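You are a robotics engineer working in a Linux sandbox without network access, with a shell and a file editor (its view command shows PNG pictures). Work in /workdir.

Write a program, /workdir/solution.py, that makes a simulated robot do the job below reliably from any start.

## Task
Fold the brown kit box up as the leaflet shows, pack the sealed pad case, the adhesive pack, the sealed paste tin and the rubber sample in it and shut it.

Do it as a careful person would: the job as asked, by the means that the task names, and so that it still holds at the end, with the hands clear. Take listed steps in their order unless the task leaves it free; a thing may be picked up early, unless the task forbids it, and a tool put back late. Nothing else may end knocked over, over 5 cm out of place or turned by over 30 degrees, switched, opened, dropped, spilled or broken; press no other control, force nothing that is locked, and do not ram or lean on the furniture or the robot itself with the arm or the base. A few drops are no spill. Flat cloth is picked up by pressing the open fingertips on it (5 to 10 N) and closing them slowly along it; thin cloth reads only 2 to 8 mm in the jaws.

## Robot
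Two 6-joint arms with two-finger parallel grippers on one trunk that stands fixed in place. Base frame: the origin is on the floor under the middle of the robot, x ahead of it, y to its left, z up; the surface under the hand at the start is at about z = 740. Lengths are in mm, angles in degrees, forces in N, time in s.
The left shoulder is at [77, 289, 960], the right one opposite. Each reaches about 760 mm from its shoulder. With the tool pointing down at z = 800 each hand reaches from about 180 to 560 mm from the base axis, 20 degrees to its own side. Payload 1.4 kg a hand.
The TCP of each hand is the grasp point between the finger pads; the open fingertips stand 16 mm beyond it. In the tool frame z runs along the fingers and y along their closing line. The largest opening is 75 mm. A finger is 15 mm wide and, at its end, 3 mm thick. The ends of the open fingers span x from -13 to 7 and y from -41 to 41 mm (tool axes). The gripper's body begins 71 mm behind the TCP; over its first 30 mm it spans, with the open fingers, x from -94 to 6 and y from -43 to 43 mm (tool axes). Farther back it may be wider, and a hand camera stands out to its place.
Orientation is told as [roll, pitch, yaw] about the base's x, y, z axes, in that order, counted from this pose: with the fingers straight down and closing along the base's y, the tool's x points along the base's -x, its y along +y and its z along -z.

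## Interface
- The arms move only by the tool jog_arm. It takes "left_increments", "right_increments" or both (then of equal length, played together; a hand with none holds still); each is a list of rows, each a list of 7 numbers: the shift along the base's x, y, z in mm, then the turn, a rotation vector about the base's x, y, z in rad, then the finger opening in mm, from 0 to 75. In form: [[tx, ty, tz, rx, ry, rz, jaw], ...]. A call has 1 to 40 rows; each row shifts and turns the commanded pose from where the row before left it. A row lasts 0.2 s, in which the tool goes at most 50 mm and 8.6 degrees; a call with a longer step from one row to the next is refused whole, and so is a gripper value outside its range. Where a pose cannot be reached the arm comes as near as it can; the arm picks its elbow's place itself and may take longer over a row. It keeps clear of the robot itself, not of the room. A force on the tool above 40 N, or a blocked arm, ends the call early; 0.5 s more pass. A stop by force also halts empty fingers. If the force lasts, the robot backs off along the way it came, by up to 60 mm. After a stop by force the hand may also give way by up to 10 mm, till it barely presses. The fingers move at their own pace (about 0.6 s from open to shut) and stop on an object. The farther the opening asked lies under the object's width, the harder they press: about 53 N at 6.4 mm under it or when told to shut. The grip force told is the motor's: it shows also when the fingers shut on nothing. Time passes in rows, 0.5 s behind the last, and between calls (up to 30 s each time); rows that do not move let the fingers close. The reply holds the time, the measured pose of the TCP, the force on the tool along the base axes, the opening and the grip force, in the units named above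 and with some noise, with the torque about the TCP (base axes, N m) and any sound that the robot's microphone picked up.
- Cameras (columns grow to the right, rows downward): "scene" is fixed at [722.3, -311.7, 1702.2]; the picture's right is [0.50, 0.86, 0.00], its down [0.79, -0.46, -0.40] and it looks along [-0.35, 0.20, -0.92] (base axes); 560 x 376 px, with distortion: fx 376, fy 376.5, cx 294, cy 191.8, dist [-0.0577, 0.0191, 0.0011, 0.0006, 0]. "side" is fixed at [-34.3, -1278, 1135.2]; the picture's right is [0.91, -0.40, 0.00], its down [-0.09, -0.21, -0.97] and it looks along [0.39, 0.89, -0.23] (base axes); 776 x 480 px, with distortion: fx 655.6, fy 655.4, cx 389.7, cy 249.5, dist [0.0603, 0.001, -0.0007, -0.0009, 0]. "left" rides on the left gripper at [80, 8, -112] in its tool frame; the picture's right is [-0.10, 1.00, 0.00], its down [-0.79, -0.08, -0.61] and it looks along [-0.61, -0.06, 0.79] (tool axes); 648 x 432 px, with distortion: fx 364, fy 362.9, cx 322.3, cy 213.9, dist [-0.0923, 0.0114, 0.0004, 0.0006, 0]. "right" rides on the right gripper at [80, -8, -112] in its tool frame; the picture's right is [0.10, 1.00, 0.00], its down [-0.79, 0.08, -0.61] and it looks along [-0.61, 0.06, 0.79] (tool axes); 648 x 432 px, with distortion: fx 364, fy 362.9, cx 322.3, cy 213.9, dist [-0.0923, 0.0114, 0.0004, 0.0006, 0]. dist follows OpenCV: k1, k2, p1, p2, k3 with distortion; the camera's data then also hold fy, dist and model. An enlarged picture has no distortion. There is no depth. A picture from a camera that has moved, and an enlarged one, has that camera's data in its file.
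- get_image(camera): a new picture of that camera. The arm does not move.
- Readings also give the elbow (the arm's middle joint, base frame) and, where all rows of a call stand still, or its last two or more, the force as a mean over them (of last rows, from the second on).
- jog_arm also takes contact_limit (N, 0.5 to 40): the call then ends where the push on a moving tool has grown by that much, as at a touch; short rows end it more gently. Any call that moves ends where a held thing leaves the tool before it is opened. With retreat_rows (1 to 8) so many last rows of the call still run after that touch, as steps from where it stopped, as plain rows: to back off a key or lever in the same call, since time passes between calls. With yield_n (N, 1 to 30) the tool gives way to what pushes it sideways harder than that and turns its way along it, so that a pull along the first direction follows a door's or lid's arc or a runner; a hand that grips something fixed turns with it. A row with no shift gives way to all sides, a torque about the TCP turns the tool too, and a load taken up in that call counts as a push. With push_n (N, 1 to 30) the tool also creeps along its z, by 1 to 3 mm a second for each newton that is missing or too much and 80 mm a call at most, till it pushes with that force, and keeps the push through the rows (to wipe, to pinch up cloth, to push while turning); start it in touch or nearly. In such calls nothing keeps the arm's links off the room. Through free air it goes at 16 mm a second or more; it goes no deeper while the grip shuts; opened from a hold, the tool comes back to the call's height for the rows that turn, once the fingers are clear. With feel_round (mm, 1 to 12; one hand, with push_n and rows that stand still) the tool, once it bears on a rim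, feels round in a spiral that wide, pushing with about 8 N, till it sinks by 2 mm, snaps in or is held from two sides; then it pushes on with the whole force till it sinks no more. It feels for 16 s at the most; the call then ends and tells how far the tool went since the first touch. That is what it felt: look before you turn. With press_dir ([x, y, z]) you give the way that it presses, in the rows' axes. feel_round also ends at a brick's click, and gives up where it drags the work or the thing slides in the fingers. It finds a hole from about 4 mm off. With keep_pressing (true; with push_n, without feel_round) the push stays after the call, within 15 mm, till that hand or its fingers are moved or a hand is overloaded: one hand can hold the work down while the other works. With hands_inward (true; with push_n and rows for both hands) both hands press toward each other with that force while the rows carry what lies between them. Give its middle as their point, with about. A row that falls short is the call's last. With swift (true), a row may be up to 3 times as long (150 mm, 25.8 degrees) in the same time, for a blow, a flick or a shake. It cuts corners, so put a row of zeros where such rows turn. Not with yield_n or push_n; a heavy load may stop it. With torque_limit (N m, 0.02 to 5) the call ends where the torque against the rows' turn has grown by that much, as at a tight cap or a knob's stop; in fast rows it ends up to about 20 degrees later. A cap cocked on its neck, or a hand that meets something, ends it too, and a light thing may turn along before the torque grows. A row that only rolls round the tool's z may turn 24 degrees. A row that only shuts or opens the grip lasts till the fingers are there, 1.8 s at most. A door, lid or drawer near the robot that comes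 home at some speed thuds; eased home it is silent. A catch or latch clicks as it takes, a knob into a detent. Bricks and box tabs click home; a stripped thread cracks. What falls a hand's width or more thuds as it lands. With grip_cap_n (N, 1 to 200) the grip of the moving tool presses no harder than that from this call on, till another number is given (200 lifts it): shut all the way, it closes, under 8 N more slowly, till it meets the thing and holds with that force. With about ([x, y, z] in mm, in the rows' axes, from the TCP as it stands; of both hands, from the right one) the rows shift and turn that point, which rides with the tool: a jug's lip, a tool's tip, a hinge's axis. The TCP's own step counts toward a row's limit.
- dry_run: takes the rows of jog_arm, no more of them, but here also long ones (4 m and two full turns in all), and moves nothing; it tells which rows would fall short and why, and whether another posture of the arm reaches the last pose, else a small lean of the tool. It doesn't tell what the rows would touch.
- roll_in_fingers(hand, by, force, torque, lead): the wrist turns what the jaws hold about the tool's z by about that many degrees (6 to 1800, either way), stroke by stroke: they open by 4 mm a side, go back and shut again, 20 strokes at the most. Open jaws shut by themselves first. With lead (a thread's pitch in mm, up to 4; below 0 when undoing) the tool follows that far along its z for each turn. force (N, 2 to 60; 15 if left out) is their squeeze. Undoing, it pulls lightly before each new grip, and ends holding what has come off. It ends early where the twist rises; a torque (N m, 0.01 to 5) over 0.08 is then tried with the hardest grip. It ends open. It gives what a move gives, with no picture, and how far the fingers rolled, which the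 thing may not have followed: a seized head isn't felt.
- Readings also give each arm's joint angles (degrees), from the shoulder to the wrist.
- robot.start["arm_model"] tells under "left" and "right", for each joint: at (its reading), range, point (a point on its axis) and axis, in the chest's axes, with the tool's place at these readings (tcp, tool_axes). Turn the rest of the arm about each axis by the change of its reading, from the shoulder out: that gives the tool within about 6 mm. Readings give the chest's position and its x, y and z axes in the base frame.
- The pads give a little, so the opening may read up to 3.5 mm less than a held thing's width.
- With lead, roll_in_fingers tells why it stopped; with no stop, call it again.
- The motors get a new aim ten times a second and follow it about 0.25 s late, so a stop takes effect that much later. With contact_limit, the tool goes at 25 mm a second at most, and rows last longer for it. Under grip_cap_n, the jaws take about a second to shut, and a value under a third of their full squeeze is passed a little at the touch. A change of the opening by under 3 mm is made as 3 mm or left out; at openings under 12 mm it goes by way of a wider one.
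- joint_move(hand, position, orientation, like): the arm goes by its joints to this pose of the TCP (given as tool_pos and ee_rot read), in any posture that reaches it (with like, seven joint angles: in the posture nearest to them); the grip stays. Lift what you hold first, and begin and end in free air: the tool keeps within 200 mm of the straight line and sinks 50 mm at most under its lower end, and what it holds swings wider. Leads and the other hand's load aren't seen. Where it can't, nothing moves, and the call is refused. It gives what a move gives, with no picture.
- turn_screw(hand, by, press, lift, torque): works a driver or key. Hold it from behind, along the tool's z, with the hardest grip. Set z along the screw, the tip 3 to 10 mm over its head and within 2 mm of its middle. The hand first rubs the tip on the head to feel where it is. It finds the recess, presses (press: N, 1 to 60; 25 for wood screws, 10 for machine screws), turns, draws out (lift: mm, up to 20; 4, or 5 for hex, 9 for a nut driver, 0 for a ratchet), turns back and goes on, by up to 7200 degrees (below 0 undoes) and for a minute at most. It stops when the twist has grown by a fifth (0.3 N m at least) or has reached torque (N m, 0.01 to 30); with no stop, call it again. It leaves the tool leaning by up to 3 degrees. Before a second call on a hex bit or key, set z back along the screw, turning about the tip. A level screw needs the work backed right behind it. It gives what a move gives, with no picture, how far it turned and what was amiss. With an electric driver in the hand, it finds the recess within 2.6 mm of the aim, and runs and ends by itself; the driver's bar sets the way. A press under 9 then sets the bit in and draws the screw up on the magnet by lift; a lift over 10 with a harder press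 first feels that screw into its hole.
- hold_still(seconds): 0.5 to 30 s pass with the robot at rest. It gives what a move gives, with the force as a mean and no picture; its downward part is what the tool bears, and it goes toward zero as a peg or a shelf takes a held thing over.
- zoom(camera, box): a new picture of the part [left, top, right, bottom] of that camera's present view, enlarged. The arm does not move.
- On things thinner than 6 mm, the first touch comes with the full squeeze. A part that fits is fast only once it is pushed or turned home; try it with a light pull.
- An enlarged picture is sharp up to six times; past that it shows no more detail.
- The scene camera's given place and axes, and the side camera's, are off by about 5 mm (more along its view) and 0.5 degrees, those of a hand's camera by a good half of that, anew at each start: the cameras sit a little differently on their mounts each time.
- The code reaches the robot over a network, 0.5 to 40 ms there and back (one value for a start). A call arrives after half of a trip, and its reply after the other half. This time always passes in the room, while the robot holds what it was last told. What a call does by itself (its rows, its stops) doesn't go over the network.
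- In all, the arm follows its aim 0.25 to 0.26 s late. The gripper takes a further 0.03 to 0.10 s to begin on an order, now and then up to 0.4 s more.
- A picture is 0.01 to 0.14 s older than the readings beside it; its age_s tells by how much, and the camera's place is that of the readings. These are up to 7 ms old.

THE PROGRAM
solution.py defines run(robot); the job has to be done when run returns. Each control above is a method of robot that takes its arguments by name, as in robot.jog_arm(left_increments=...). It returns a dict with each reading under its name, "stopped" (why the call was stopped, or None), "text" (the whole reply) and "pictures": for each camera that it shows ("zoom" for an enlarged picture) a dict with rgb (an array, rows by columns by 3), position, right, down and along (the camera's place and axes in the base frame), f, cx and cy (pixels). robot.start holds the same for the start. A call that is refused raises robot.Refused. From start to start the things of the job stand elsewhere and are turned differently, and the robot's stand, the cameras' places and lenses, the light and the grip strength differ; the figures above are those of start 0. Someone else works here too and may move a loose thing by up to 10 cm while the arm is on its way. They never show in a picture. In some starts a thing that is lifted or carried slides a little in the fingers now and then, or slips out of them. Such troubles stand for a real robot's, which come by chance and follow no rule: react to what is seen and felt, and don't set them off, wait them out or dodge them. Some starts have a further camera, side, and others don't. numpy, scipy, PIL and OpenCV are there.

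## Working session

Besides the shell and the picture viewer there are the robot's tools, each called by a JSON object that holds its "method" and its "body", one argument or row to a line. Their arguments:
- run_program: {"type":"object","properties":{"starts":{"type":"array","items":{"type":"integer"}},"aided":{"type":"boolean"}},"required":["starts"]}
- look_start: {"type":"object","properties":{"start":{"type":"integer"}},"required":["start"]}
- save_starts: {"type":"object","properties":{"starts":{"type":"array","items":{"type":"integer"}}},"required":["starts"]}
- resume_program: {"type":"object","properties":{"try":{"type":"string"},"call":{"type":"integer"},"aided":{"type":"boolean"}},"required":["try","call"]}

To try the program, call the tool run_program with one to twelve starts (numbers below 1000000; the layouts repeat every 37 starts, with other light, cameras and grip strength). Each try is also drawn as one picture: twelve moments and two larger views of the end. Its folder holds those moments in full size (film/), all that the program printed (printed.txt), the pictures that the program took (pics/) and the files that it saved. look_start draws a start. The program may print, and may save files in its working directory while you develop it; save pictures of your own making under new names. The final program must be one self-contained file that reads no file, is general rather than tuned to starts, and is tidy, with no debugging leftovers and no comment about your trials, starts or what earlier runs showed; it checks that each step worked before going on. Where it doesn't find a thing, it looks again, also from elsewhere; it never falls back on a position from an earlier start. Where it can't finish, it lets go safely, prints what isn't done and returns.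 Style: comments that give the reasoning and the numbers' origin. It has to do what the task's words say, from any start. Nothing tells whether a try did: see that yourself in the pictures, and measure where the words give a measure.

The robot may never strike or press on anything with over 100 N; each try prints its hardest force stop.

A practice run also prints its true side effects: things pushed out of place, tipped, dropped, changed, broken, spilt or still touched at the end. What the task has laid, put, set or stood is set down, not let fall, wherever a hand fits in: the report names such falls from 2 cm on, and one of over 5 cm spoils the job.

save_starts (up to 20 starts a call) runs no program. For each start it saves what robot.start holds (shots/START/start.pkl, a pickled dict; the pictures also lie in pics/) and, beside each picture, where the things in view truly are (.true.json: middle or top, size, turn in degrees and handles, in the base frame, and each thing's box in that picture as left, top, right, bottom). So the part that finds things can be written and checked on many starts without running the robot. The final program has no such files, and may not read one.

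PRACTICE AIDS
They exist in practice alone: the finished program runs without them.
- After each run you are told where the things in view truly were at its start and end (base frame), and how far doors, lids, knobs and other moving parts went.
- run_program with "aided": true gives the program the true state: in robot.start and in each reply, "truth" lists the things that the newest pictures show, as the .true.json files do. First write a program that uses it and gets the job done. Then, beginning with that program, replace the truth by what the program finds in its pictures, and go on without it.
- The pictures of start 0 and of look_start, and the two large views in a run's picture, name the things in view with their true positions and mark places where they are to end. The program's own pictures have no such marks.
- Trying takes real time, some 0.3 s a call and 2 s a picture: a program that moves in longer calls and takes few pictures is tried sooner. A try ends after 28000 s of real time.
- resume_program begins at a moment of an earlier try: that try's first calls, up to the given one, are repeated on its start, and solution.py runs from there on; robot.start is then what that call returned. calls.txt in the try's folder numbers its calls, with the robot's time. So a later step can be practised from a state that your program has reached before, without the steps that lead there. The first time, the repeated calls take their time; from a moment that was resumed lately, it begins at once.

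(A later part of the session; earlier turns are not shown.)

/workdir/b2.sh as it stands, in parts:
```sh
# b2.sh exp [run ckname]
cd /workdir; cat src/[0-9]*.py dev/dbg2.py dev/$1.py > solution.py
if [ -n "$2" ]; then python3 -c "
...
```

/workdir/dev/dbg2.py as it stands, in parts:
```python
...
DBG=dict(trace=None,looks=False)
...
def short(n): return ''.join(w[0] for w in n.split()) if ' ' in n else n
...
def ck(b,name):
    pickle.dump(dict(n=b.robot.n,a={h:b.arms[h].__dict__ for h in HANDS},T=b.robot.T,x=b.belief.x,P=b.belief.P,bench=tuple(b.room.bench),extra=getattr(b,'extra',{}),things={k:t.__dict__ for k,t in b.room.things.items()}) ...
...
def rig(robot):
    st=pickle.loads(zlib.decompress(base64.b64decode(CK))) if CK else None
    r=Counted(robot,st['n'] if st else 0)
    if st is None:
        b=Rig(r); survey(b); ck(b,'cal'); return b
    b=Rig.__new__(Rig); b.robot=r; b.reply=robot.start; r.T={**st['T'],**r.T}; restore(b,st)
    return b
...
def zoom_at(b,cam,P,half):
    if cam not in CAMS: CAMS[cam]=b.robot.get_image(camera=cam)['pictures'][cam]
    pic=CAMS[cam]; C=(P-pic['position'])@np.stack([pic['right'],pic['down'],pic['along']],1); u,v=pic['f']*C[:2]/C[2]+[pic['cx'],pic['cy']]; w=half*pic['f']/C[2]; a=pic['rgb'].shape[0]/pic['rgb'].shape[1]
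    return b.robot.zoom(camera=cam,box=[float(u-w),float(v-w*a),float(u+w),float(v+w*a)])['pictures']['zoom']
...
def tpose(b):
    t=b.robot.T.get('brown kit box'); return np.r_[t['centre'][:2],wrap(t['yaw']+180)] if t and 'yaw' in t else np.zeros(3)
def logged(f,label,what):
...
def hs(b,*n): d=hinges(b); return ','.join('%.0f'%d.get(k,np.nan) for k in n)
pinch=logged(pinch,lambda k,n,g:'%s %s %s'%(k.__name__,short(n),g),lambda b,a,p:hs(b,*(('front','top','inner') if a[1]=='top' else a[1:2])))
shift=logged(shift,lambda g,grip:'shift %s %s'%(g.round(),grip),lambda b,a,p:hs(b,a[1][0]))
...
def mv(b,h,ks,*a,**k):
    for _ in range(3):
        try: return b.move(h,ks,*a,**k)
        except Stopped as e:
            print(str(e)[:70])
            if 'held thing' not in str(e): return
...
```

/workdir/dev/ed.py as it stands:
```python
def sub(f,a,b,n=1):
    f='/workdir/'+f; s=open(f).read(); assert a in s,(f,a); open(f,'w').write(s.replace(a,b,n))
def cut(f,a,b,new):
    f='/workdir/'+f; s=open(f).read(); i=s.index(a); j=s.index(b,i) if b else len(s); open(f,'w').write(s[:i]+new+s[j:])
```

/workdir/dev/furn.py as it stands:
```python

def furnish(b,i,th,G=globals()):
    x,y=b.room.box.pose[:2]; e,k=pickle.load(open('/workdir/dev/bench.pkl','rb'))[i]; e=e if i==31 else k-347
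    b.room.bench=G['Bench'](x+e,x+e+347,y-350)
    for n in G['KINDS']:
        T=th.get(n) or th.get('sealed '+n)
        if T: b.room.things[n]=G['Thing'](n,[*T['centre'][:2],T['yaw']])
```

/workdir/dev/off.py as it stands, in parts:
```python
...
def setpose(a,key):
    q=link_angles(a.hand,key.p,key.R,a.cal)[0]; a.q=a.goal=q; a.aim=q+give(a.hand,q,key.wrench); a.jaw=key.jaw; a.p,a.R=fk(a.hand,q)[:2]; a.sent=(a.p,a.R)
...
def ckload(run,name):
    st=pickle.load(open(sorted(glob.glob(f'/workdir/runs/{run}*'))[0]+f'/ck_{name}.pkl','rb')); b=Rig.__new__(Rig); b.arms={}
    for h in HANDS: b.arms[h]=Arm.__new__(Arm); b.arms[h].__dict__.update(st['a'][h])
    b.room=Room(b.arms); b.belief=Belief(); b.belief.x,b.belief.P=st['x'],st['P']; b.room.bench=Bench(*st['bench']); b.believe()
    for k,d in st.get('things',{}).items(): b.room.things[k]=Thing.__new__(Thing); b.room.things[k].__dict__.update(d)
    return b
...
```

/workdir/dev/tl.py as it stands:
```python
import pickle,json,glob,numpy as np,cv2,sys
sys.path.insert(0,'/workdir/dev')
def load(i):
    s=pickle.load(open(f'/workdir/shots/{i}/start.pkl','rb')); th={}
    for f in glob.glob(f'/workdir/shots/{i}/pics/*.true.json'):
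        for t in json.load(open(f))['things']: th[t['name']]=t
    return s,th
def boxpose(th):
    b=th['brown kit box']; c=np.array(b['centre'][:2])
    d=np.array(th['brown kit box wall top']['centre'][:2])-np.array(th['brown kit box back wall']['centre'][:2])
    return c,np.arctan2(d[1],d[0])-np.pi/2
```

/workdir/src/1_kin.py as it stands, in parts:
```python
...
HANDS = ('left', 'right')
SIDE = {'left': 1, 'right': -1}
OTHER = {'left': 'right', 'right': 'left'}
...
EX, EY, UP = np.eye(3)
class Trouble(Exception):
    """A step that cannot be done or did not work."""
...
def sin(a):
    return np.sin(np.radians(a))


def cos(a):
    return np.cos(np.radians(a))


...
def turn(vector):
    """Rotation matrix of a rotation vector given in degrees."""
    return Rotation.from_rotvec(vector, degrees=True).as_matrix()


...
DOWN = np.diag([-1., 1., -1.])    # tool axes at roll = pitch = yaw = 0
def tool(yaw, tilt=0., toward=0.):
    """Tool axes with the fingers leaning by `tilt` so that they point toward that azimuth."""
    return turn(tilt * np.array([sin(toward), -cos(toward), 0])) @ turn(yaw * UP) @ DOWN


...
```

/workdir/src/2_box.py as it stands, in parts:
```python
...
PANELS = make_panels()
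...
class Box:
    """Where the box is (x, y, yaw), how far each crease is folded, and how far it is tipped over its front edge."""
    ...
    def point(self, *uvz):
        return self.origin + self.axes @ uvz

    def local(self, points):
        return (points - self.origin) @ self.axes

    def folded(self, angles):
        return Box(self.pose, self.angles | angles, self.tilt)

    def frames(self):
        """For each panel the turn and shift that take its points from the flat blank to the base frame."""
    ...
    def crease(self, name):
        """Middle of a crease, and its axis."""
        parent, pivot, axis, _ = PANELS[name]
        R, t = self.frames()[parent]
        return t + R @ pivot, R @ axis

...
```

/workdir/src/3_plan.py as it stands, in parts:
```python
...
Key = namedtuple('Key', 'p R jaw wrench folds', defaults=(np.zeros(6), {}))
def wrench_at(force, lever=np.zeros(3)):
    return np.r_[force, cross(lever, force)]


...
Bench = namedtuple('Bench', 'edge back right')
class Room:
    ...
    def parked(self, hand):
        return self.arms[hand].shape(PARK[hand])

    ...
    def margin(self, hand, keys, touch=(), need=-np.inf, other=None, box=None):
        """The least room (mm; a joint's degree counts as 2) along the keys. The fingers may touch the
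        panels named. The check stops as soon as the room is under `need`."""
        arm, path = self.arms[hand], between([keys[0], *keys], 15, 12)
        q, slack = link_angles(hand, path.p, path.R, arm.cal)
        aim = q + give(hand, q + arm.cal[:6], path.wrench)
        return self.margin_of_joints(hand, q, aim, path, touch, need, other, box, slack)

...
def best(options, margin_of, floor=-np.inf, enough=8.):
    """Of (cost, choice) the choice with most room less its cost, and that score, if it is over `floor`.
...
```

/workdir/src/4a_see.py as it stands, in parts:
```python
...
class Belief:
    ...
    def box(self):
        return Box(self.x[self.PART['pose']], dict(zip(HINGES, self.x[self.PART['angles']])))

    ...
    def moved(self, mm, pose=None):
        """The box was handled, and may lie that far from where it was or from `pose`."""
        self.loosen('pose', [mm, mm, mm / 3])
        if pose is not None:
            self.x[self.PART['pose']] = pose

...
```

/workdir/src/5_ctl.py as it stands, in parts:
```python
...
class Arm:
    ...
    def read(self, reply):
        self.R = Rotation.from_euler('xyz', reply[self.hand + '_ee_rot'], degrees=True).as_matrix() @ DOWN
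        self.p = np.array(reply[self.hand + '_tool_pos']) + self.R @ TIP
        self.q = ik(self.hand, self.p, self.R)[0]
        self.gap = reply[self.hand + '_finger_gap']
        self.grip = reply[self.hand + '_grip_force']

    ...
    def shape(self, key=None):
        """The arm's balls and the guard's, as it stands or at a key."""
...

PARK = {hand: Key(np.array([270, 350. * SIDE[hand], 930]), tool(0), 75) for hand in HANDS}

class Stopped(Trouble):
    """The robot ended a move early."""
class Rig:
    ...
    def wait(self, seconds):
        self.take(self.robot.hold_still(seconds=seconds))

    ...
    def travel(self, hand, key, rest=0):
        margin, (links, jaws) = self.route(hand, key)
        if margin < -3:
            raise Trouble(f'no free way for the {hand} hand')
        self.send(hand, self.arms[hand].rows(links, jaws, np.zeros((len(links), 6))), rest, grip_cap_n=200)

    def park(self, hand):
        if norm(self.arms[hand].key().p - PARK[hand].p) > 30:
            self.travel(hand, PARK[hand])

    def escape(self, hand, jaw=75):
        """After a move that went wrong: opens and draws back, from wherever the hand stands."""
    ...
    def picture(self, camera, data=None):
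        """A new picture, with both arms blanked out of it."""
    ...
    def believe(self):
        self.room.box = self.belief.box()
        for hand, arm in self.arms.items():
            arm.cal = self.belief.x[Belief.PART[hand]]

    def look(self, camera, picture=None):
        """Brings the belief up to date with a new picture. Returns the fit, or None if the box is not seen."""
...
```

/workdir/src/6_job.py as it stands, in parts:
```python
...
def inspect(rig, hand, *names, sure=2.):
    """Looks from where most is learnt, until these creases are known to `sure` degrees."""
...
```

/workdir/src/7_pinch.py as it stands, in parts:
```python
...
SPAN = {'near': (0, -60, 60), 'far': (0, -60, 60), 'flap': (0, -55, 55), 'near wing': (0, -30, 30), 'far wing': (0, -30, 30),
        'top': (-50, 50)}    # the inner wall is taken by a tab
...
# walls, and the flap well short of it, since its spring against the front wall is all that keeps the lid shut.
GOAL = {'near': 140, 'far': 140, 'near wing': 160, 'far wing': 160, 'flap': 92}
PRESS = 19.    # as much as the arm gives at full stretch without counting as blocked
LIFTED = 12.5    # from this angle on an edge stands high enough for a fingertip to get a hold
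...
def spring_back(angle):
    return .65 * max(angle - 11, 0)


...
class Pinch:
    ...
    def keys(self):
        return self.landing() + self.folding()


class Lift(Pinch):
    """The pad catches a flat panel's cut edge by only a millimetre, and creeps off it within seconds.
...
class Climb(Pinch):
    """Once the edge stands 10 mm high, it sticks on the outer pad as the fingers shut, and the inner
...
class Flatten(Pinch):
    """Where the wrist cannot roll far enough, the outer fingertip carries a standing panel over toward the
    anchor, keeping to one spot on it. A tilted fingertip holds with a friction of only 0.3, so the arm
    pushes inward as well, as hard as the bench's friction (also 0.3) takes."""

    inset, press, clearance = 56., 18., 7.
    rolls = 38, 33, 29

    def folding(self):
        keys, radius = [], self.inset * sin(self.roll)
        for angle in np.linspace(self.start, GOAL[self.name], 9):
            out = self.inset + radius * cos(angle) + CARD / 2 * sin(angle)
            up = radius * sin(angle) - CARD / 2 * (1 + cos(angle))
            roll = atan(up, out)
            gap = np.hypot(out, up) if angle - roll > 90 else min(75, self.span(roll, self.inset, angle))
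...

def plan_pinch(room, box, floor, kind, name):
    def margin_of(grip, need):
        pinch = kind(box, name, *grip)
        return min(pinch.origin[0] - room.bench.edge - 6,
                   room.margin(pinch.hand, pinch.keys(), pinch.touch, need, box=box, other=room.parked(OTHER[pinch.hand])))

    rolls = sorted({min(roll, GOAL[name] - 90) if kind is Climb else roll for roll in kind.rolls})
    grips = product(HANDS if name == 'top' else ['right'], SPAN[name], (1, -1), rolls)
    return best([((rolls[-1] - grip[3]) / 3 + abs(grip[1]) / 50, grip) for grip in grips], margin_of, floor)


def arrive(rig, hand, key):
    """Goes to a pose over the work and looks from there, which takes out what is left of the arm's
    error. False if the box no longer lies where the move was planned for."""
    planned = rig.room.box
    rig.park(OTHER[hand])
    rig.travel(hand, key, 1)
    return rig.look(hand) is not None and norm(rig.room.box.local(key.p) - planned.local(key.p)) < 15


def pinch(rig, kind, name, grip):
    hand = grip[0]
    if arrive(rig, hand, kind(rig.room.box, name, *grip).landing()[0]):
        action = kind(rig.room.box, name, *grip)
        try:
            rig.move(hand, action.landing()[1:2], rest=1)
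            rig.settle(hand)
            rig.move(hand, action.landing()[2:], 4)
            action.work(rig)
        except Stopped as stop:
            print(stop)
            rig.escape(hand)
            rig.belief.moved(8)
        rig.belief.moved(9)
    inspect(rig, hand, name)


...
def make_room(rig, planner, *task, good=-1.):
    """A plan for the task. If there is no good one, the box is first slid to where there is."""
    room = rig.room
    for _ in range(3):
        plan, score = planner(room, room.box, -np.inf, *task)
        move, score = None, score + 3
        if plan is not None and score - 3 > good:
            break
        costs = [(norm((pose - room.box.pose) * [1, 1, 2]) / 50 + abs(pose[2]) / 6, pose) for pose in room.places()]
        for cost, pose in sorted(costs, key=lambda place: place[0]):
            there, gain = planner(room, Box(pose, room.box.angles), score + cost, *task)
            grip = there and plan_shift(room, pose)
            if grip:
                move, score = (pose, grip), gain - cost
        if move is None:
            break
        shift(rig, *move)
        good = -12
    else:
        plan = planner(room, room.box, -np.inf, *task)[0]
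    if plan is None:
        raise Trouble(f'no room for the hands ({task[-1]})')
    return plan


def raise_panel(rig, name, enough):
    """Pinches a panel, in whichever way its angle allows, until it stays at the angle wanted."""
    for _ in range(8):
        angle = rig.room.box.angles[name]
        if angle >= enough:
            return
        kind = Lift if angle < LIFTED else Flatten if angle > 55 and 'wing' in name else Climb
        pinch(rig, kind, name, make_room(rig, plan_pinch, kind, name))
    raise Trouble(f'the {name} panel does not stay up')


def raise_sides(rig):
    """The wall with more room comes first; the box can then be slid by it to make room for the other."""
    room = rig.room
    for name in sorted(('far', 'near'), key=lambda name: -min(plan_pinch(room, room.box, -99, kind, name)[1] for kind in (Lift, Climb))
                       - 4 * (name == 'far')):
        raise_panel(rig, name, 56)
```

{"method": "resume_program", "body": {
  "try": "086_start33",
  "call": 496,
  "aided": true
}}

```text
start 33: the program crashed; ended at 1370 s after 155 calls; force stops 0; side effects: none; picture: runs/088_start33/film.png
truly, at the start (base frame, mm): brown kit box middle [395.0, -208.0, 741.0], turned 160.0 degrees; sealed pad case middle [507.0, 35.0, 749.0], turned 76.0 degrees; brown kit box inside top [395.0, -210.0, 743.0], turned 160.0 degrees; adhesive pack middle [636.0, 83.0, 750.0], turned -141.0 degrees; sealed paste tin middle [348.0, 70.0, 749.0], turned -6.0 degrees; rubber sample middle [280.0, 130.0, 749.0], turned 110.0 degrees; brown kit box right side middle [284.0, -168.0, 741.0], turned to -0.0 degrees (shut 90.0, open 0.0); brown kit box front wall middle [434.0, -102.0, 741.0], turned to -0.0 degrees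 (shut 90.0, open 0.0); brown kit box right front ear middle [323.0, -62.0, 741.0], turned to -0.0 degrees (shut 90.0, open 0.0); brown kit box wall top middle [445.0, -74.0, 741.0], turned to -0.0 degrees (shut 90.0, open 0.0); brown kit box back wall middle [357.0, -315.0, 741.0], turned to -0.0 degrees (shut 90.0, open 0.0); brown kit box inner wall middle [455.0, -46.0, 741.0], turned to -0.0 degrees (shut 90.0, open 0.0); brown kit box right back ear middle [246.0, -273.0, 741.0], turned to 0.0 degrees (shut 90.0, open 0.0); brown kit box left side middle [506.0, -249.0, 741.0], turned to 0.0 degrees (shut 90.0, open 0.0); brown kit box left front ear middle [545.0, -143.0, 741.0], turned to -0.0 degrees (shut 90.0, open 0.0); brown kit box left back ear middle [468.0, -354.0, 741.0], turned to 0.0 degrees (shut 90.0, open 0.0)
truly, at the end (base frame, mm): brown kit box middle [308.0, -185.0, 741.0], turned -174.0 degrees; sealed pad case middle [507.0, 35.0, 749.0], turned 76.0 degrees; brown kit box inside top [308.0, -186.0, 743.0], turned -174.0 degrees; adhesive pack middle [636.0, 83.0, 750.0], turned -141.0 degrees; sealed paste tin middle [348.0, 70.0, 749.0], turned -6.0 degrees; rubber sample middle [280.0, 130.0, 749.0], turned 110.0 degrees; brown kit box wall top middle [299.0, -102.0, 795.0], turned to 87.8 degrees (shut 90.0, open 0.0); brown kit box front wall middle [299.0, -98.0, 768.0], turned to 89.5 degrees (shut 90.0, open 0.0); brown kit box inner wall middle [300.0, -105.0, 769.0], turned to 91.4 degrees (shut 90.0, open 0.0); brown kit box right side middle [217.0, -194.0, 768.0], turned to 89.7 degrees (shut 90.0, open 0.0); brown kit box left side middle [399.0, -175.0, 768.0], turned to 89.8 degrees (shut 90.0, open 0.0); brown kit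 box right lid wing middle [245.0, -417.0, 762.0], turned to 88.1 degrees (shut 90.0, open 0.0); brown kit box right back ear middle [255.0, -274.0, 768.0], turned to 90.2 degrees (shut 90.0, open 0.0); brown kit box left back ear middle [379.0, -261.0, 768.0], turned to 89.2 degrees (shut 90.0, open 0.0); brown kit box back wall middle [320.0, -297.0, 741.0], turned to -0.0 degrees (shut 90.0, open 0.0); brown kit box lid middle [332.0, -405.0, 741.0], turned to 0.0 degrees (shut 90.0, open 0.0)
truly, parts that move: brown kit box right side turns from 90 (shut) to 0 (open) degrees: -0 at the start, -0 to 90 on the way, 89.7 at the end; brown kit box front wall turns from 90 (shut) to 0 (open) degrees: -0 at the start, -0 to 89.6 on the way, 89.5 at the end; brown kit box right front ear turns from 90 (shut) to 0 (open) degrees: -0 at the start, -0 to 89.6 on the way, 89.6 at the end; brown kit box wall top turns from 90 (shut) to 0 (open) degrees: -0 at the start, -0 to 89.3 on the way, 87.8 at the end; brown kit box back wall turns from 90 (shut) to 0 (open) degrees: -0 at the start, -2.2 to -0 on the way, -0 at the end; brown kit box inner wall turns from 90 (shut) to 0 (open) degrees: -0 at the start, -0 to 91.5 on the way, 91.4 at the end; brown kit box right back ear turns from 90 (shut) to 0 (open) degrees: 0 at the start, 0 to 90.3 on the way, 90.2 at the end; brown kit box left side turns from 90 (shut) to 0 (open) degrees: 0 at the start, 0 to 90.5 on the way, 89.8 at the end
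 31/0/140 28/0/149 66/0/89 74/0/88 => 88 d 0 0 0 t1144
shift [ 325. -203.   10.] ('far', 0, 1, 0) | 74/0/90 2/53/90 2/53/90 75/0/90 75/0/90 => 90 d -89 -55 12 t1172
Flatten fw ('right', 0, 1, 38) | 72/0/63 72/0/63 74/0/74 74/0/76 66/0/79 58/0/88 50/0/94 43/0/104 37/0/111 32/0/117 26/0/124 66/0/78 73/0/78 => 78 d -7 2 -4 t1202
Flatten fw ('right', 0, 1, 29) | 73/0/62 73/0/62 72/0/70 72/0/72 64/0/81 57/0/90 49/0/100 44/0/106 40/0/110 36/0/117 33/2/126 64/0/78 75/0/78 => 78 d -10 -2 -3 t1235
shift [ 326. -203.   10.] ('far', 0, 1, 0) | 75/0/90 2/53/90 2/53/90 75/0/90 75/0/90 => 90 d 18 -1 6 t1250
Flatten fw ('right', 0, 1, 38) | 72/0/62 71/0/62 74/0/71 74/0/72 64/0/78 58/0/88 50/0/98 42/0/109 36/0/116 32/0/121 26/0/134 66/0/80 73/0/80 => 80 d -9 2 -2 t1286
Flatten fw ('right', 0, 1, 33) | 70/0/80 70/0/80 74/0/83 70/0/90 63/0/99 56/0/108 48/0/118 44/0/124 38/0/134 34/0/144 30/0/153 64/0/95 75/0/91 => 91 d -5 -2 -1 t1320
CK wings 621
gap 8.8
left hand: left hand out of reach, approached as far as the arm can: r
((-38, 76, 58), np.float64(-6.0786296941713545))
1 -2,-1 | 2 -2,-1 | 3 -2,-1 | 4 -2,-1 | 5 -2,-1 | 6 -2,-1 | 7 -2,-1 | 8 -2,-1 | 9 -2,-1 | 10 -2,-1 | 11 -2,-1 | 12 -2,-1 | 13 -2,-1 | left hand: left hand out of reach, approached as far as the arm can: r
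left hand: left hand out of reach, approached as far as the arm can: r

 -0,0,54,88,91 [ 308. -185.    6.]
CK up 648
Traceback (most recent call last):
  File "solution.py", line 1777, in run
    b.travel('left',stop_keys(r.box,-15)[0],1); b.look('left'); b.move('left',stop_keys(r.box,-15)[1:],6,rest=1)
                                                                ~~~~~~^^^^^^^^^^^^^^^^^^^^^^^^^^^^^^^^^^^^^^^^^^
  File "solution.py", line 918, in move
    self.send(hand, arm.rows(links, path.jaw, path.wrench), rest, others, **settings)
    ~~~~~~~~~^^^^^^^^^^^^^^^^^^^^^^^^^^^^^^^^^^^^^^^^^^^^^^^^^^^^^^^^^^^^^^^^^^^^^^^^
  File "solution.py", line 1690, in _s
    try: _send(b,h,*a,**k)
         ~~~~~^^^^^^^^^^^^
  File "solution.py", line 908, in send
    raise Stopped(f"{hand} hand: {self.reply['stopped'] or short[0]}")
<run_path>.Stopped: left hand: left hand out of reach, approached as far as the arm can: row 7 (row 7: the arm would meet the robot's body; short by 6.0 mm and 0.0 degrees)
```

```bash
cd /workdir; head -c 1500 runs/088_start33/printed.txt; python3 - <<'EOF'
exec(open('/workdir/dev/off.py').read())
b=ckload('086','ears2'); r=b.room
for h in HANDS: setpose(b.arms[h],PARK[h])
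r.bench=Bench(250,700,-550)
for x in (350,410,450):
  r.box=Box([x,-147,0],r.box.angles)
  for n in ('near wing','far wing'):
    for g in product((0,),(1,-1),(38,29)):
      p=Flatten(r.box,n,'right',*g); m=r.margin('right',p.keys(),p.touch); print(x,n,g,round(m),min(r.why,key=r.why.get),end=' | ')
    print()
EOF
```

```text
Flatten nw ('right', 0, 1, 38) | 72/0/77 72/1/77 74/0/80 74/0/81 66/0/92 58/0/102 50/0/113 43/0/122 37/0/130 31/0/140 28/0/149 66/0/89 74/0/88 => 88 d 0 0 0 t1144
shift [ 325. -203.   10.] ('far', 0, 1, 0) | 74/0/90 2/53/90 2/53/90 75/0/90 75/0/90 => 90 d -89 -55 12 t1172
Flatten fw ('right', 0, 1, 38) | 72/0/63 72/0/63 74/0/74 74/0/76 66/0/79 58/0/88 50/0/94 43/0/104 37/0/111 32/0/117 26/0/124 66/0/78 73/0/78 => 78 d -7 2 -4 t1202
Flatten fw ('right', 0, 1, 29) | 73/0/62 73/0/62 72/0/70 72/0/72 64/0/81 57/0/90 49/0/100 44/0/106 40/0/110 36/0/117 33/2/126 64/0/78 75/0/78 => 78 d -10 -2 -3 t1235
shift [ 326. -203.   10.] ('far', 0, 1, 0) | 75/0/90 2/53/90 2/53/90 75/0/90 75/0/90 => 90 d 18 -1 6 t1250
Flatten fw ('right', 0, 1, 38) | 72/0/62 71/0/62 74/0/71 74/0/72 64/0/78 58/0/88 50/0/98 42/0/109 36/0/116 32/0/121 26/0/134 66/0/80 73/0/80 => 80 d -9 2 -2 t1286
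Flatten fw ('right', 0, 1, 33) | 70/0/80 70/0/80 74/0/83 70/0/90 63/0/99 56/0/108 48/0/118 44/0/124 38/0/134 34/0/144 30/0/153 64/0/95 75/0/91 => 91 d -5 -2 -1 t1320
CK wings 621
gap 8.8
left hand: left hand out of reach, approached as far as the arm can: r
((-38, 76, 58), np.float64(-6.0786296941713545))
1 -2,-1 | 2 -2,-1 | 3 -2,-1 | 4 -2,-1 | 5 -2,-1 | 6 -2,-1 | 7 -2,-1 | 8 -2,-1 | 9 -2,-1 | 10 -2,-1 | 11 -2,-1 | 12 -2,-1 | 13 -2,-1 | left hand: left hand out of reach, approached as far as the arm can: r
left hand: left hand out of reach, approached as far as the arm can: r

 -0,0,54,88,91 [ 308. -185.    6.]
CK up 648350 near wing (0, 1, 38) -16 platform | 350 near wing (0, 1, 29) -16 platform | 350 near wing (0, -1, 38) -8 platform | 350 near wing (0, -1, 29) -8 platform | 
350 far wing (0, 1, 38) -22 platform | 350 far wing (0, 1, 29) -10 strain | 350 far wing (0, -1, 38) -40 platform | 350 far wing (0, -1, 29) -33 strain | 
410 near wing (0, 1, 38) 8 joints | 410 near wing (0, 1, 29) 26 near wing | 410 near wing (0, -1, 38) 3 joints | 410 near wing (0, -1, 29) 23 flap | 
410 far wing (0, 1, 38) -26 strain | 410 far wing (0, 1, 29) -24 strain | 410 far wing (0, -1, 38) -48 strain | 410 far wing (0, -1, 29) -42 strain | 
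450 near wing (0, 1, 38) -12 joints | 450 near wing (0, 1, 29) 20 joints | 450 near wing (0, -1, 38) -20 joints | 450 near wing (0, -1, 29) 15 joints | 
450 far wing (0, 1, 38) -36 strain | 450 far wing (0, 1, 29) -33 strain | 450 far wing (0, -1, 38) -55 strain | 450 far wing (0, -1, 29) -48 strain | 
```

```bash
cd /workdir
python3 - <<'EOF'
exec(open('/workdir/dev/ed.py').read())
f='src/7_pinch.py'
sub(f,"'near wing': 160, 'far wing': 160","'near wing': 168, 'far wing': 168")
sub(f,"    inset, press, clearance = 56., 18., 7.\n    rolls = 38, 33, 29","    inset, press = 52., 18.\n    rolls = 40, 35, 30")
cut(f,"def plan_pinch","def arrive",'''def plan_pinch(room, box, floor, name, enough=0.):
    """The best (kind, hand, along, flip, roll). Once a panel stands, only what takes it to `enough` will do."""
    def margin_of(grip, need):
        pinch = grip[0](box, name, *grip[1:])
        return min(pinch.origin[0] - room.bench.edge - 6,
                   room.margin(pinch.hand, pinch.keys(), pinch.touch, need, box=box, other=room.parked(OTHER[pinch.hand])))

    angle = box.angles[name]
    if angle < LIFTED:
        ways = [((Lift.rolls[0] - roll) / 3, Lift, roll) for roll in Lift.rolls]
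    else:
        rolls = {min(roll, GOAL[name] - 90) for roll in Climb.rolls}
        ways = [((max(rolls) - roll) / 3, Climb, roll) for roll in rolls if angle < 50 or spring_back(90 + roll) >= enough]
        ways += [(3 + (Flatten.rolls[0] - roll) / 3, Flatten, roll) for roll in Flatten.rolls if angle >= 50 and 'wing' in name]
    return best([(cost + abs(along) / 50, (kind, hand, along, flip, roll)) for cost, kind, roll in ways
                 for hand, along, flip in product(HANDS if name == 'top' else ['right'], SPAN[name], (1, -1))], margin_of, floor)


''')
sub(f,"""def pinch(rig, kind, name, grip):
    hand = grip[0]
""","""def pinch(rig, name, kind, *grip):
    hand = grip[0]
""")
sub(f,"""        angle = rig.room.box.angles[name]
        if angle >= enough:
            return
        kind = Lift if angle < LIFTED else Flatten if angle > 55 and 'wing' in name else Climb
        pinch(rig, kind, name, make_room(rig, plan_pinch, kind, name))""","""        if rig.room.box.angles[name] >= enough:
            return
        pinch(rig, name, *make_room(rig, plan_pinch, name, enough + 2))""")
sub(f,"raise Trouble(f'no room for the hands ({task[-1]})')","raise Trouble(f'no room for the hands ({task[0]})')")
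cut(f,"    for name in sorted(('far', 'near')","        raise_panel(rig, name, 56)","""
    def ease(name):
        return min(plan_pinch(room, room.box.folded({name: angle}), -99, name)[1] for angle in (0, 20)) + 4 * (name == 'far')

    for name in sorted(('far', 'near'), key=ease, reverse=True):
""")
sub('dev/dbg2.py',"""pinch=logged(pinch,lambda k,n,g:'%s %s %s'%(k.__name__,short(n),g),lambda b,a,p:hs(b,*(('front','top','inner') if a[1]=='top' else a[1:2])))""","""pinch=logged(pinch,lambda n,k,*g:'%s %s %s'%(k.__name__,short(n),g),lambda b,a,p:hs(b,*(('front','top','inner') if a[0]=='top' else a[:1])))""")
sub('src/5_ctl.py',"PARK = {hand: Key(np.array([270, 350. * SIDE[hand], 930]), tool(0), 75) for hand in HANDS}","PARK = {'left': Key(np.array([270., 350, 930]), tool(0), 75), 'right': Key(np.array([230., -520, 950]), tool(-45), 75)}")
open('/workdir/src/9b_lid.py','w').write('''

# ---------------------------------------------------------------- the lid, with two hands

LID = 163.    # from its crease to the flap's
LID_PARTS = 'back', 'lid', 'flap', 'near wing', 'far wing'
FRONT_PARTS = 'front', 'top', 'inner'
TILT = 28.    # lifts the lid's end above the rack


def across(box, roll, lean):
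    """Tool axes with the fingers closing along v. A roll tips the hand toward the lid, a lean away from the robot."""
    return box.axes @ turn(roll * EX) @ turn(lean * EY) @ DOWN


def lid_key(box, lean, back, lid, radius, roll, force, off=0.):
    """The shut fingers push on the lid's outside. While they are steeper than the lid, its end rests on them."""
    folds = {'back': back, 'lid': lid}
    R, t = box.folded(folds).frames()['lid']
    steeper = max(100 - roll - back - lid, 0)
    off += (LID - radius) * sin(steeper) / cos(steeper) + 2.5 * abs(cos(roll + back + lid - 90))
    return Key(t + R @ [0, PANELS['lid'].pivot[1] - radius, -off], across(box, roll, lean), 0, wrench_at(force * R[:, 2]), folds)


def tilt_keys(box, lean):
    """Over the front wall, astride it, shut on it, and tipped about its foot."""
    R, p, tipped = across(box, 0, lean), box.point(0, 83.2, 24), Box(box.pose, box.angles, TILT)
    return [Key(p + 60 * UP, R, 50), Key(p, R, 50), Key(p, R, 5, wrench_at(-4 * UP)),
            Key(tipped.point(0, 83.2, 24), across(tipped, 0, lean), 5, wrench_at(-4 * UP))]


def raise_keys(box, lean, flat):
    """Under the lifted end of the lid with the hand rolled `flat`, round till the back wall meets the ears,
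    and gently back. The lid's own crease gives some 10 degrees on the way."""
    box = Box(box.pose, box.angles, TILT)
    under = lid_key(box, lean, -4, 0, 145, flat, 0, 8)
    keys = [under._replace(p=under.p - 60 * box.axes[:, 1]), under]
    keys += [lid_key(box, lean, back, 8, 145, np.interp(back, [10, 45], [flat, 58]), 1.6) for back in np.linspace(0, 88, 7)]
    return keys + [lid_key(box, lean, back, lid, 140, 58, force, off) for back, lid, force, off in
                   ((90, 15, 2.2, 0), (85, 12, 1, 0), (65, 10, .5, 0), (48, 6, 0, 0), (48, 6, 0, 30))]


def plan_raise(room, box, floor, name):
    def left_margin(lean, need):
        return room.margin('left', tilt_keys(box, lean), FRONT_PARTS, need, room.parked('right'), box)

    def right_margin(grip, need):
        return room.margin('right', raise_keys(box, *grip), LID_PARTS, need, room.arms['left'].shape(tilt_keys(box, left)[-1]),
                           Box(box.pose, box.angles, TILT))

    left, score = best([(abs(lean + 10) / 10, lean) for lean in (0, -15, -30)], left_margin, floor)
    if left is None:
        return None, floor
    right, other = best([(abs(grip[0] + 30) / 10, grip) for grip in product((-22, -30, -38), (84, 76))], right_margin, floor)
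    return right and (left, right), min(score, other)


def lift_lid(rig, left, right):
    """The left hand holds the box tipped up by its front wall while the right one raises back wall and lid."""
    room = rig.room
    if arrive(rig, 'left', tilt_keys(room.box, left)[0]):
        box = room.box
        hold, push = tilt_keys(box, left), raise_keys(box, *right)
        try:
            rig.move('left', hold[1:2])
            rig.move('left', hold[2:3], 4, rest=3)
            if not 6 < rig.arms['left'].gap < 12:
                raise Stopped('the front wall was not caught')
            rig.move('left', hold[3:], 8, rest=2)
            room.box = Box(box.pose, box.angles, TILT)
            rig.travel('right', push[0], 1)
            rig.belief.folded('back', 45, 12)
            rig.belief.folded('lid', 8, 8)
            rig.move('right', push[1:10], 10)
            rig.wait(6)
            rig.move('right', push[10:], 14)
            room.box = room.box.folded({'back': 51, 'lid': 6})
            rig.park('right')
            rig.move('left', hold[2:3], 8)
            rig.move('left', hold[1:2], rest=2)
            rig.move('left', hold[:1])
        except Stopped as stop:
            print(stop)
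            rig.escape('left')
            rig.escape('right')
        rig.belief.moved(12)
    inspect(rig, 'left', 'back', 'lid', sure=3)


def raise_lid(rig):
    for _ in range(3):
        if rig.room.box.angles['back'] > 40:
            return
        lift_lid(rig, *make_room(rig, plan_raise, 'lid'))
    raise Trouble('the lid does not stay up')


def stop_keys(box, lean):
    """The shut fingers stand against the front wall, high up, so that the box can neither slide nor tip."""
    R, p = across(box, -35, lean), box.point(0, 90, 40)
    return [Key(p - 50 * R[:, 2], R, 0), Key(p, R, 0)]


def shut_keys(box, lean):
    """The front fingertip stands the lid up, slides down it, and carries it over until the wings are in.
    The other one then comes down on the back wall, and the two hold the corner between them."""
    def key(back, lid, radius, force, gap=0., off=0.):
        one = lid_key(box, lean, back, lid, radius, 40, force, off)
        gap = (box.local(one.p)[1] + 88) / cos(40) if gap is None else gap
        return one._replace(p=one.p - gap / 2 * one.R[:, 1], jaw=gap, wrench=wrench_at(one.wrench[:3], gap / 2 * one.R[:, 1]))

    back, lid = box.angles['back'], box.angles['lid']
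    if back + lid < 100:
        keys = [key(back, lid, 135, 0, off=30), key(back, lid, 135, 0), key(max(80, back), lid + 8, 135, 1), key(88, lid + 10, 55, 1.5)]
    else:
        keys = [key(back, lid, 55, 0, off=30), key(back, lid, 55, 0)]
    return keys + [key(90, max(45, lid), 55, 2.2, 20), key(90, 62, 55, 2.6, None)]


def tuck_keys(box, lean):
    """The front finger's pad folds the flap past square, brings its edge down behind the front wall, and lets
    it spring against that wall. The flap asks for 3.6 N mm a degree, here at 30 mm from its crease."""
    def key(lid, flap, roll, force, off=0.):
        folds = {'back': 90, 'lid': lid, 'flap': flap}
        R, t = box.folded(folds).frames()['flap']
        axes = across(box, roll, lean)
        lever = 37.5 * axes[:, 1]
        return Key(t + R @ [0, PANELS['flap'].pivot[1] - 30, -off] - lever, axes, 75, wrench_at(force * R[:, 2], lever), folds)

    start = box.angles['flap']
    keys = [key(62, start, -20, 0, 35), key(62, start, -20, 0, 3)]
    keys += [key(lid, flap, -28, .12 * max(flap - start, 0)) for lid, flap in ((63, 70), (65, 85), (68, 100), (71, 110), (77.5, 106))]
    off = key(72, 90, -28, 0, 15)
    return keys + [key(77, 101, -28, 0, 2), off, off._replace(p=off.p + 45 * UP)]


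def press_keys(box, lean):
    return [lid_key(box.folded({'flap': 95}), lean, 90, lid, 140, -10, force, off) for lid, force, off in
            ((75, 0, 25), (78, 0, 0), (84, 4, 0), (90, 6, 0), (90, 9, 0), (88, 0, 0), (88, 0, 60))]


def plan_shut(room, box, floor, name):
    def left_margin(lean, need):
        return min(room.margin('left', keys(box, lean), FRONT_PARTS + LID_PARTS, need, room.parked('right'), box)
                   for keys in (tuck_keys, stop_keys, press_keys))

    def right_margin(lean, need):
        keys = shut_keys(box, lean)
        return min(room.margin('right', keys, LID_PARTS, need, room.arms['left'].shape(stop_keys(box, left)[-1]), box) + 4,
                   room.margin('right', keys[-1:], LID_PARTS, need, room.arms['left'].shape(tuck_keys(box, left)[5]), box))

    leans = [(abs(lean + 10) / 10, lean) for lean in (0, -15, -28)]
    left, score = best(leans, left_margin, floor)
    if left is None:
        return None, floor
    right, other = best(leans, right_margin, floor)
    return (None if right is None else (left, right)), min(score, other)


def tuck_lid(rig, left, right):
    """The box weighs next to nothing, so each hand in turn takes up the other one's push."""
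    room, belief = rig.room, rig.belief
    if arrive(rig, 'left', stop_keys(room.box, left)[0]):
        stop, push = stop_keys(room.box, left), shut_keys(room.box, right)
        try:
            rig.move('left', stop[1:], 6, rest=1)
            rig.travel('right', push[0], 1)
            rig.belief.folded('back', 89, 2)
            rig.belief.folded('lid', 60, 10)
            rig.belief.moved(4)
            rig.move('right', push[1:], 8, rest=2, brace=.8)
            rig.move('left', stop[:1])
            rig.believe()
            rig.travel('left', tuck_keys(room.box, left)[0], 1)
            rig.look('left')
            if room.box.angles['lid'] < 50:
                raise Stopped('the wings catch on the side walls')
            tuck = tuck_keys(room.box, left)
            rig.move('left', tuck[1:2], rest=1)
            rig.move('left', tuck[2:], 6, brace=1)
            press = press_keys(room.box, left)
            rig.move('left', press[:5], 8, rest=5)
            rig.move('left', press[5:])
            rig.move('right', [Key(push[-1].p - 70 * push[-1].R[:, 2], push[-1].R, push[-1].jaw)])
            rig.belief.folded('flap', 85, 15)
        except Stopped as trouble:
            print(trouble)
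            rig.escape('left')
            rig.escape('right')
        rig.belief.folded('back', 85, 6)
        rig.belief.folded('lid', 80, 20)
        rig.belief.moved(12)
''')
EOF
cat > dev/z8.py <<'EOF'
def L(b): return hs(b,'back','lid','flap','near wing','far wing')
def traced(f):
    def g(b,*a):
        p0=tpose(b); mv=b.move; print(f.__name__,a)
        def move(h,ks,*x,**k):
            rest=k.pop('rest',0)
            for i,key in enumerate(ks if SPLIT else [None]):
                try: mv(h,[key] if SPLIT else ks,*x,rest=rest*(not SPLIT or i==len(ks)-1),**k)
                finally: print(h[0],L(b),'T%d'%b.robot.T['brown kit box']['tilt'],*(tpose(b)-p0).astype(int),end=' | ')
            print()
        b.move=move
        try: return f(b,*a)
        finally: del b.move
    return g
lift_lid=traced(lift_lid); tuck_lid=traced(tuck_lid)
def run(robot):
    global SPLIT
    b=rig(robot); r=b.room; b.look('scene'); DBG['errs']=1; SPLIT=0
    b.belief.folded('top',90,.3); b.belief.folded('inner',90,.3)
    if 'up' not in b.extra: raise_lid(b); b.extra['up']=1; ck(b,'up')
    SPLIT=1; tuck_lid(b,*make_room(b,plan_shut,'lid'))
    b.picture('scene'); print(L(b)); b.wait(30); b.picture('scene'); print(L(b)); zoom_at(b,'scene',r.box.point(0,0,30),170); ck(b,'shut')
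EOF
python3 - <<'EOF'
exec(open('/workdir/dev/off.py').read())
b=ckload('088','wings'); r=b.room
for h in HANDS: setpose(b.arms[h],PARK[h]); print(r.margin(h,[PARK[h]]),min(r.why,key=r.why.get))
for x,y in ((350,-150),(410,-150),(450,-150),(410,-100),(410,-190)):
  t=time.time(); box=Box([x,y,0],r.box.angles); print(x,y,plan_raise(r,box,-99,'lid'),plan_shut(r,box.folded({'back':51,'lid':6}),-99,'lid'),min(r.why,key=r.why.get),round(time.time()-t,1))
EOF
sh b2.sh z8 088 wings
```

```text
35.93418257877718 joints
21.397743933016244 joints
350 -150 ((-15, (-38, 84)), np.float64(6.63134040163816)) ((-15, -15), 7.5) platform 0.5
410 -150 ((-15, (-30, 84)), 7.5) ((-15, -15), 7.5) arm 0.2
450 -150 ((-30, (-30, 84)), 6.0) ((-28, -15), 6.2) arm 0.2
410 -100 ((-15, (-30, 84)), 7.5) ((-15, -15), 7.5) arm 0.1
410 -190 ((-30, (-38, 84)), 6.0) ((-28, -15), 6.2) arm 0.2
```

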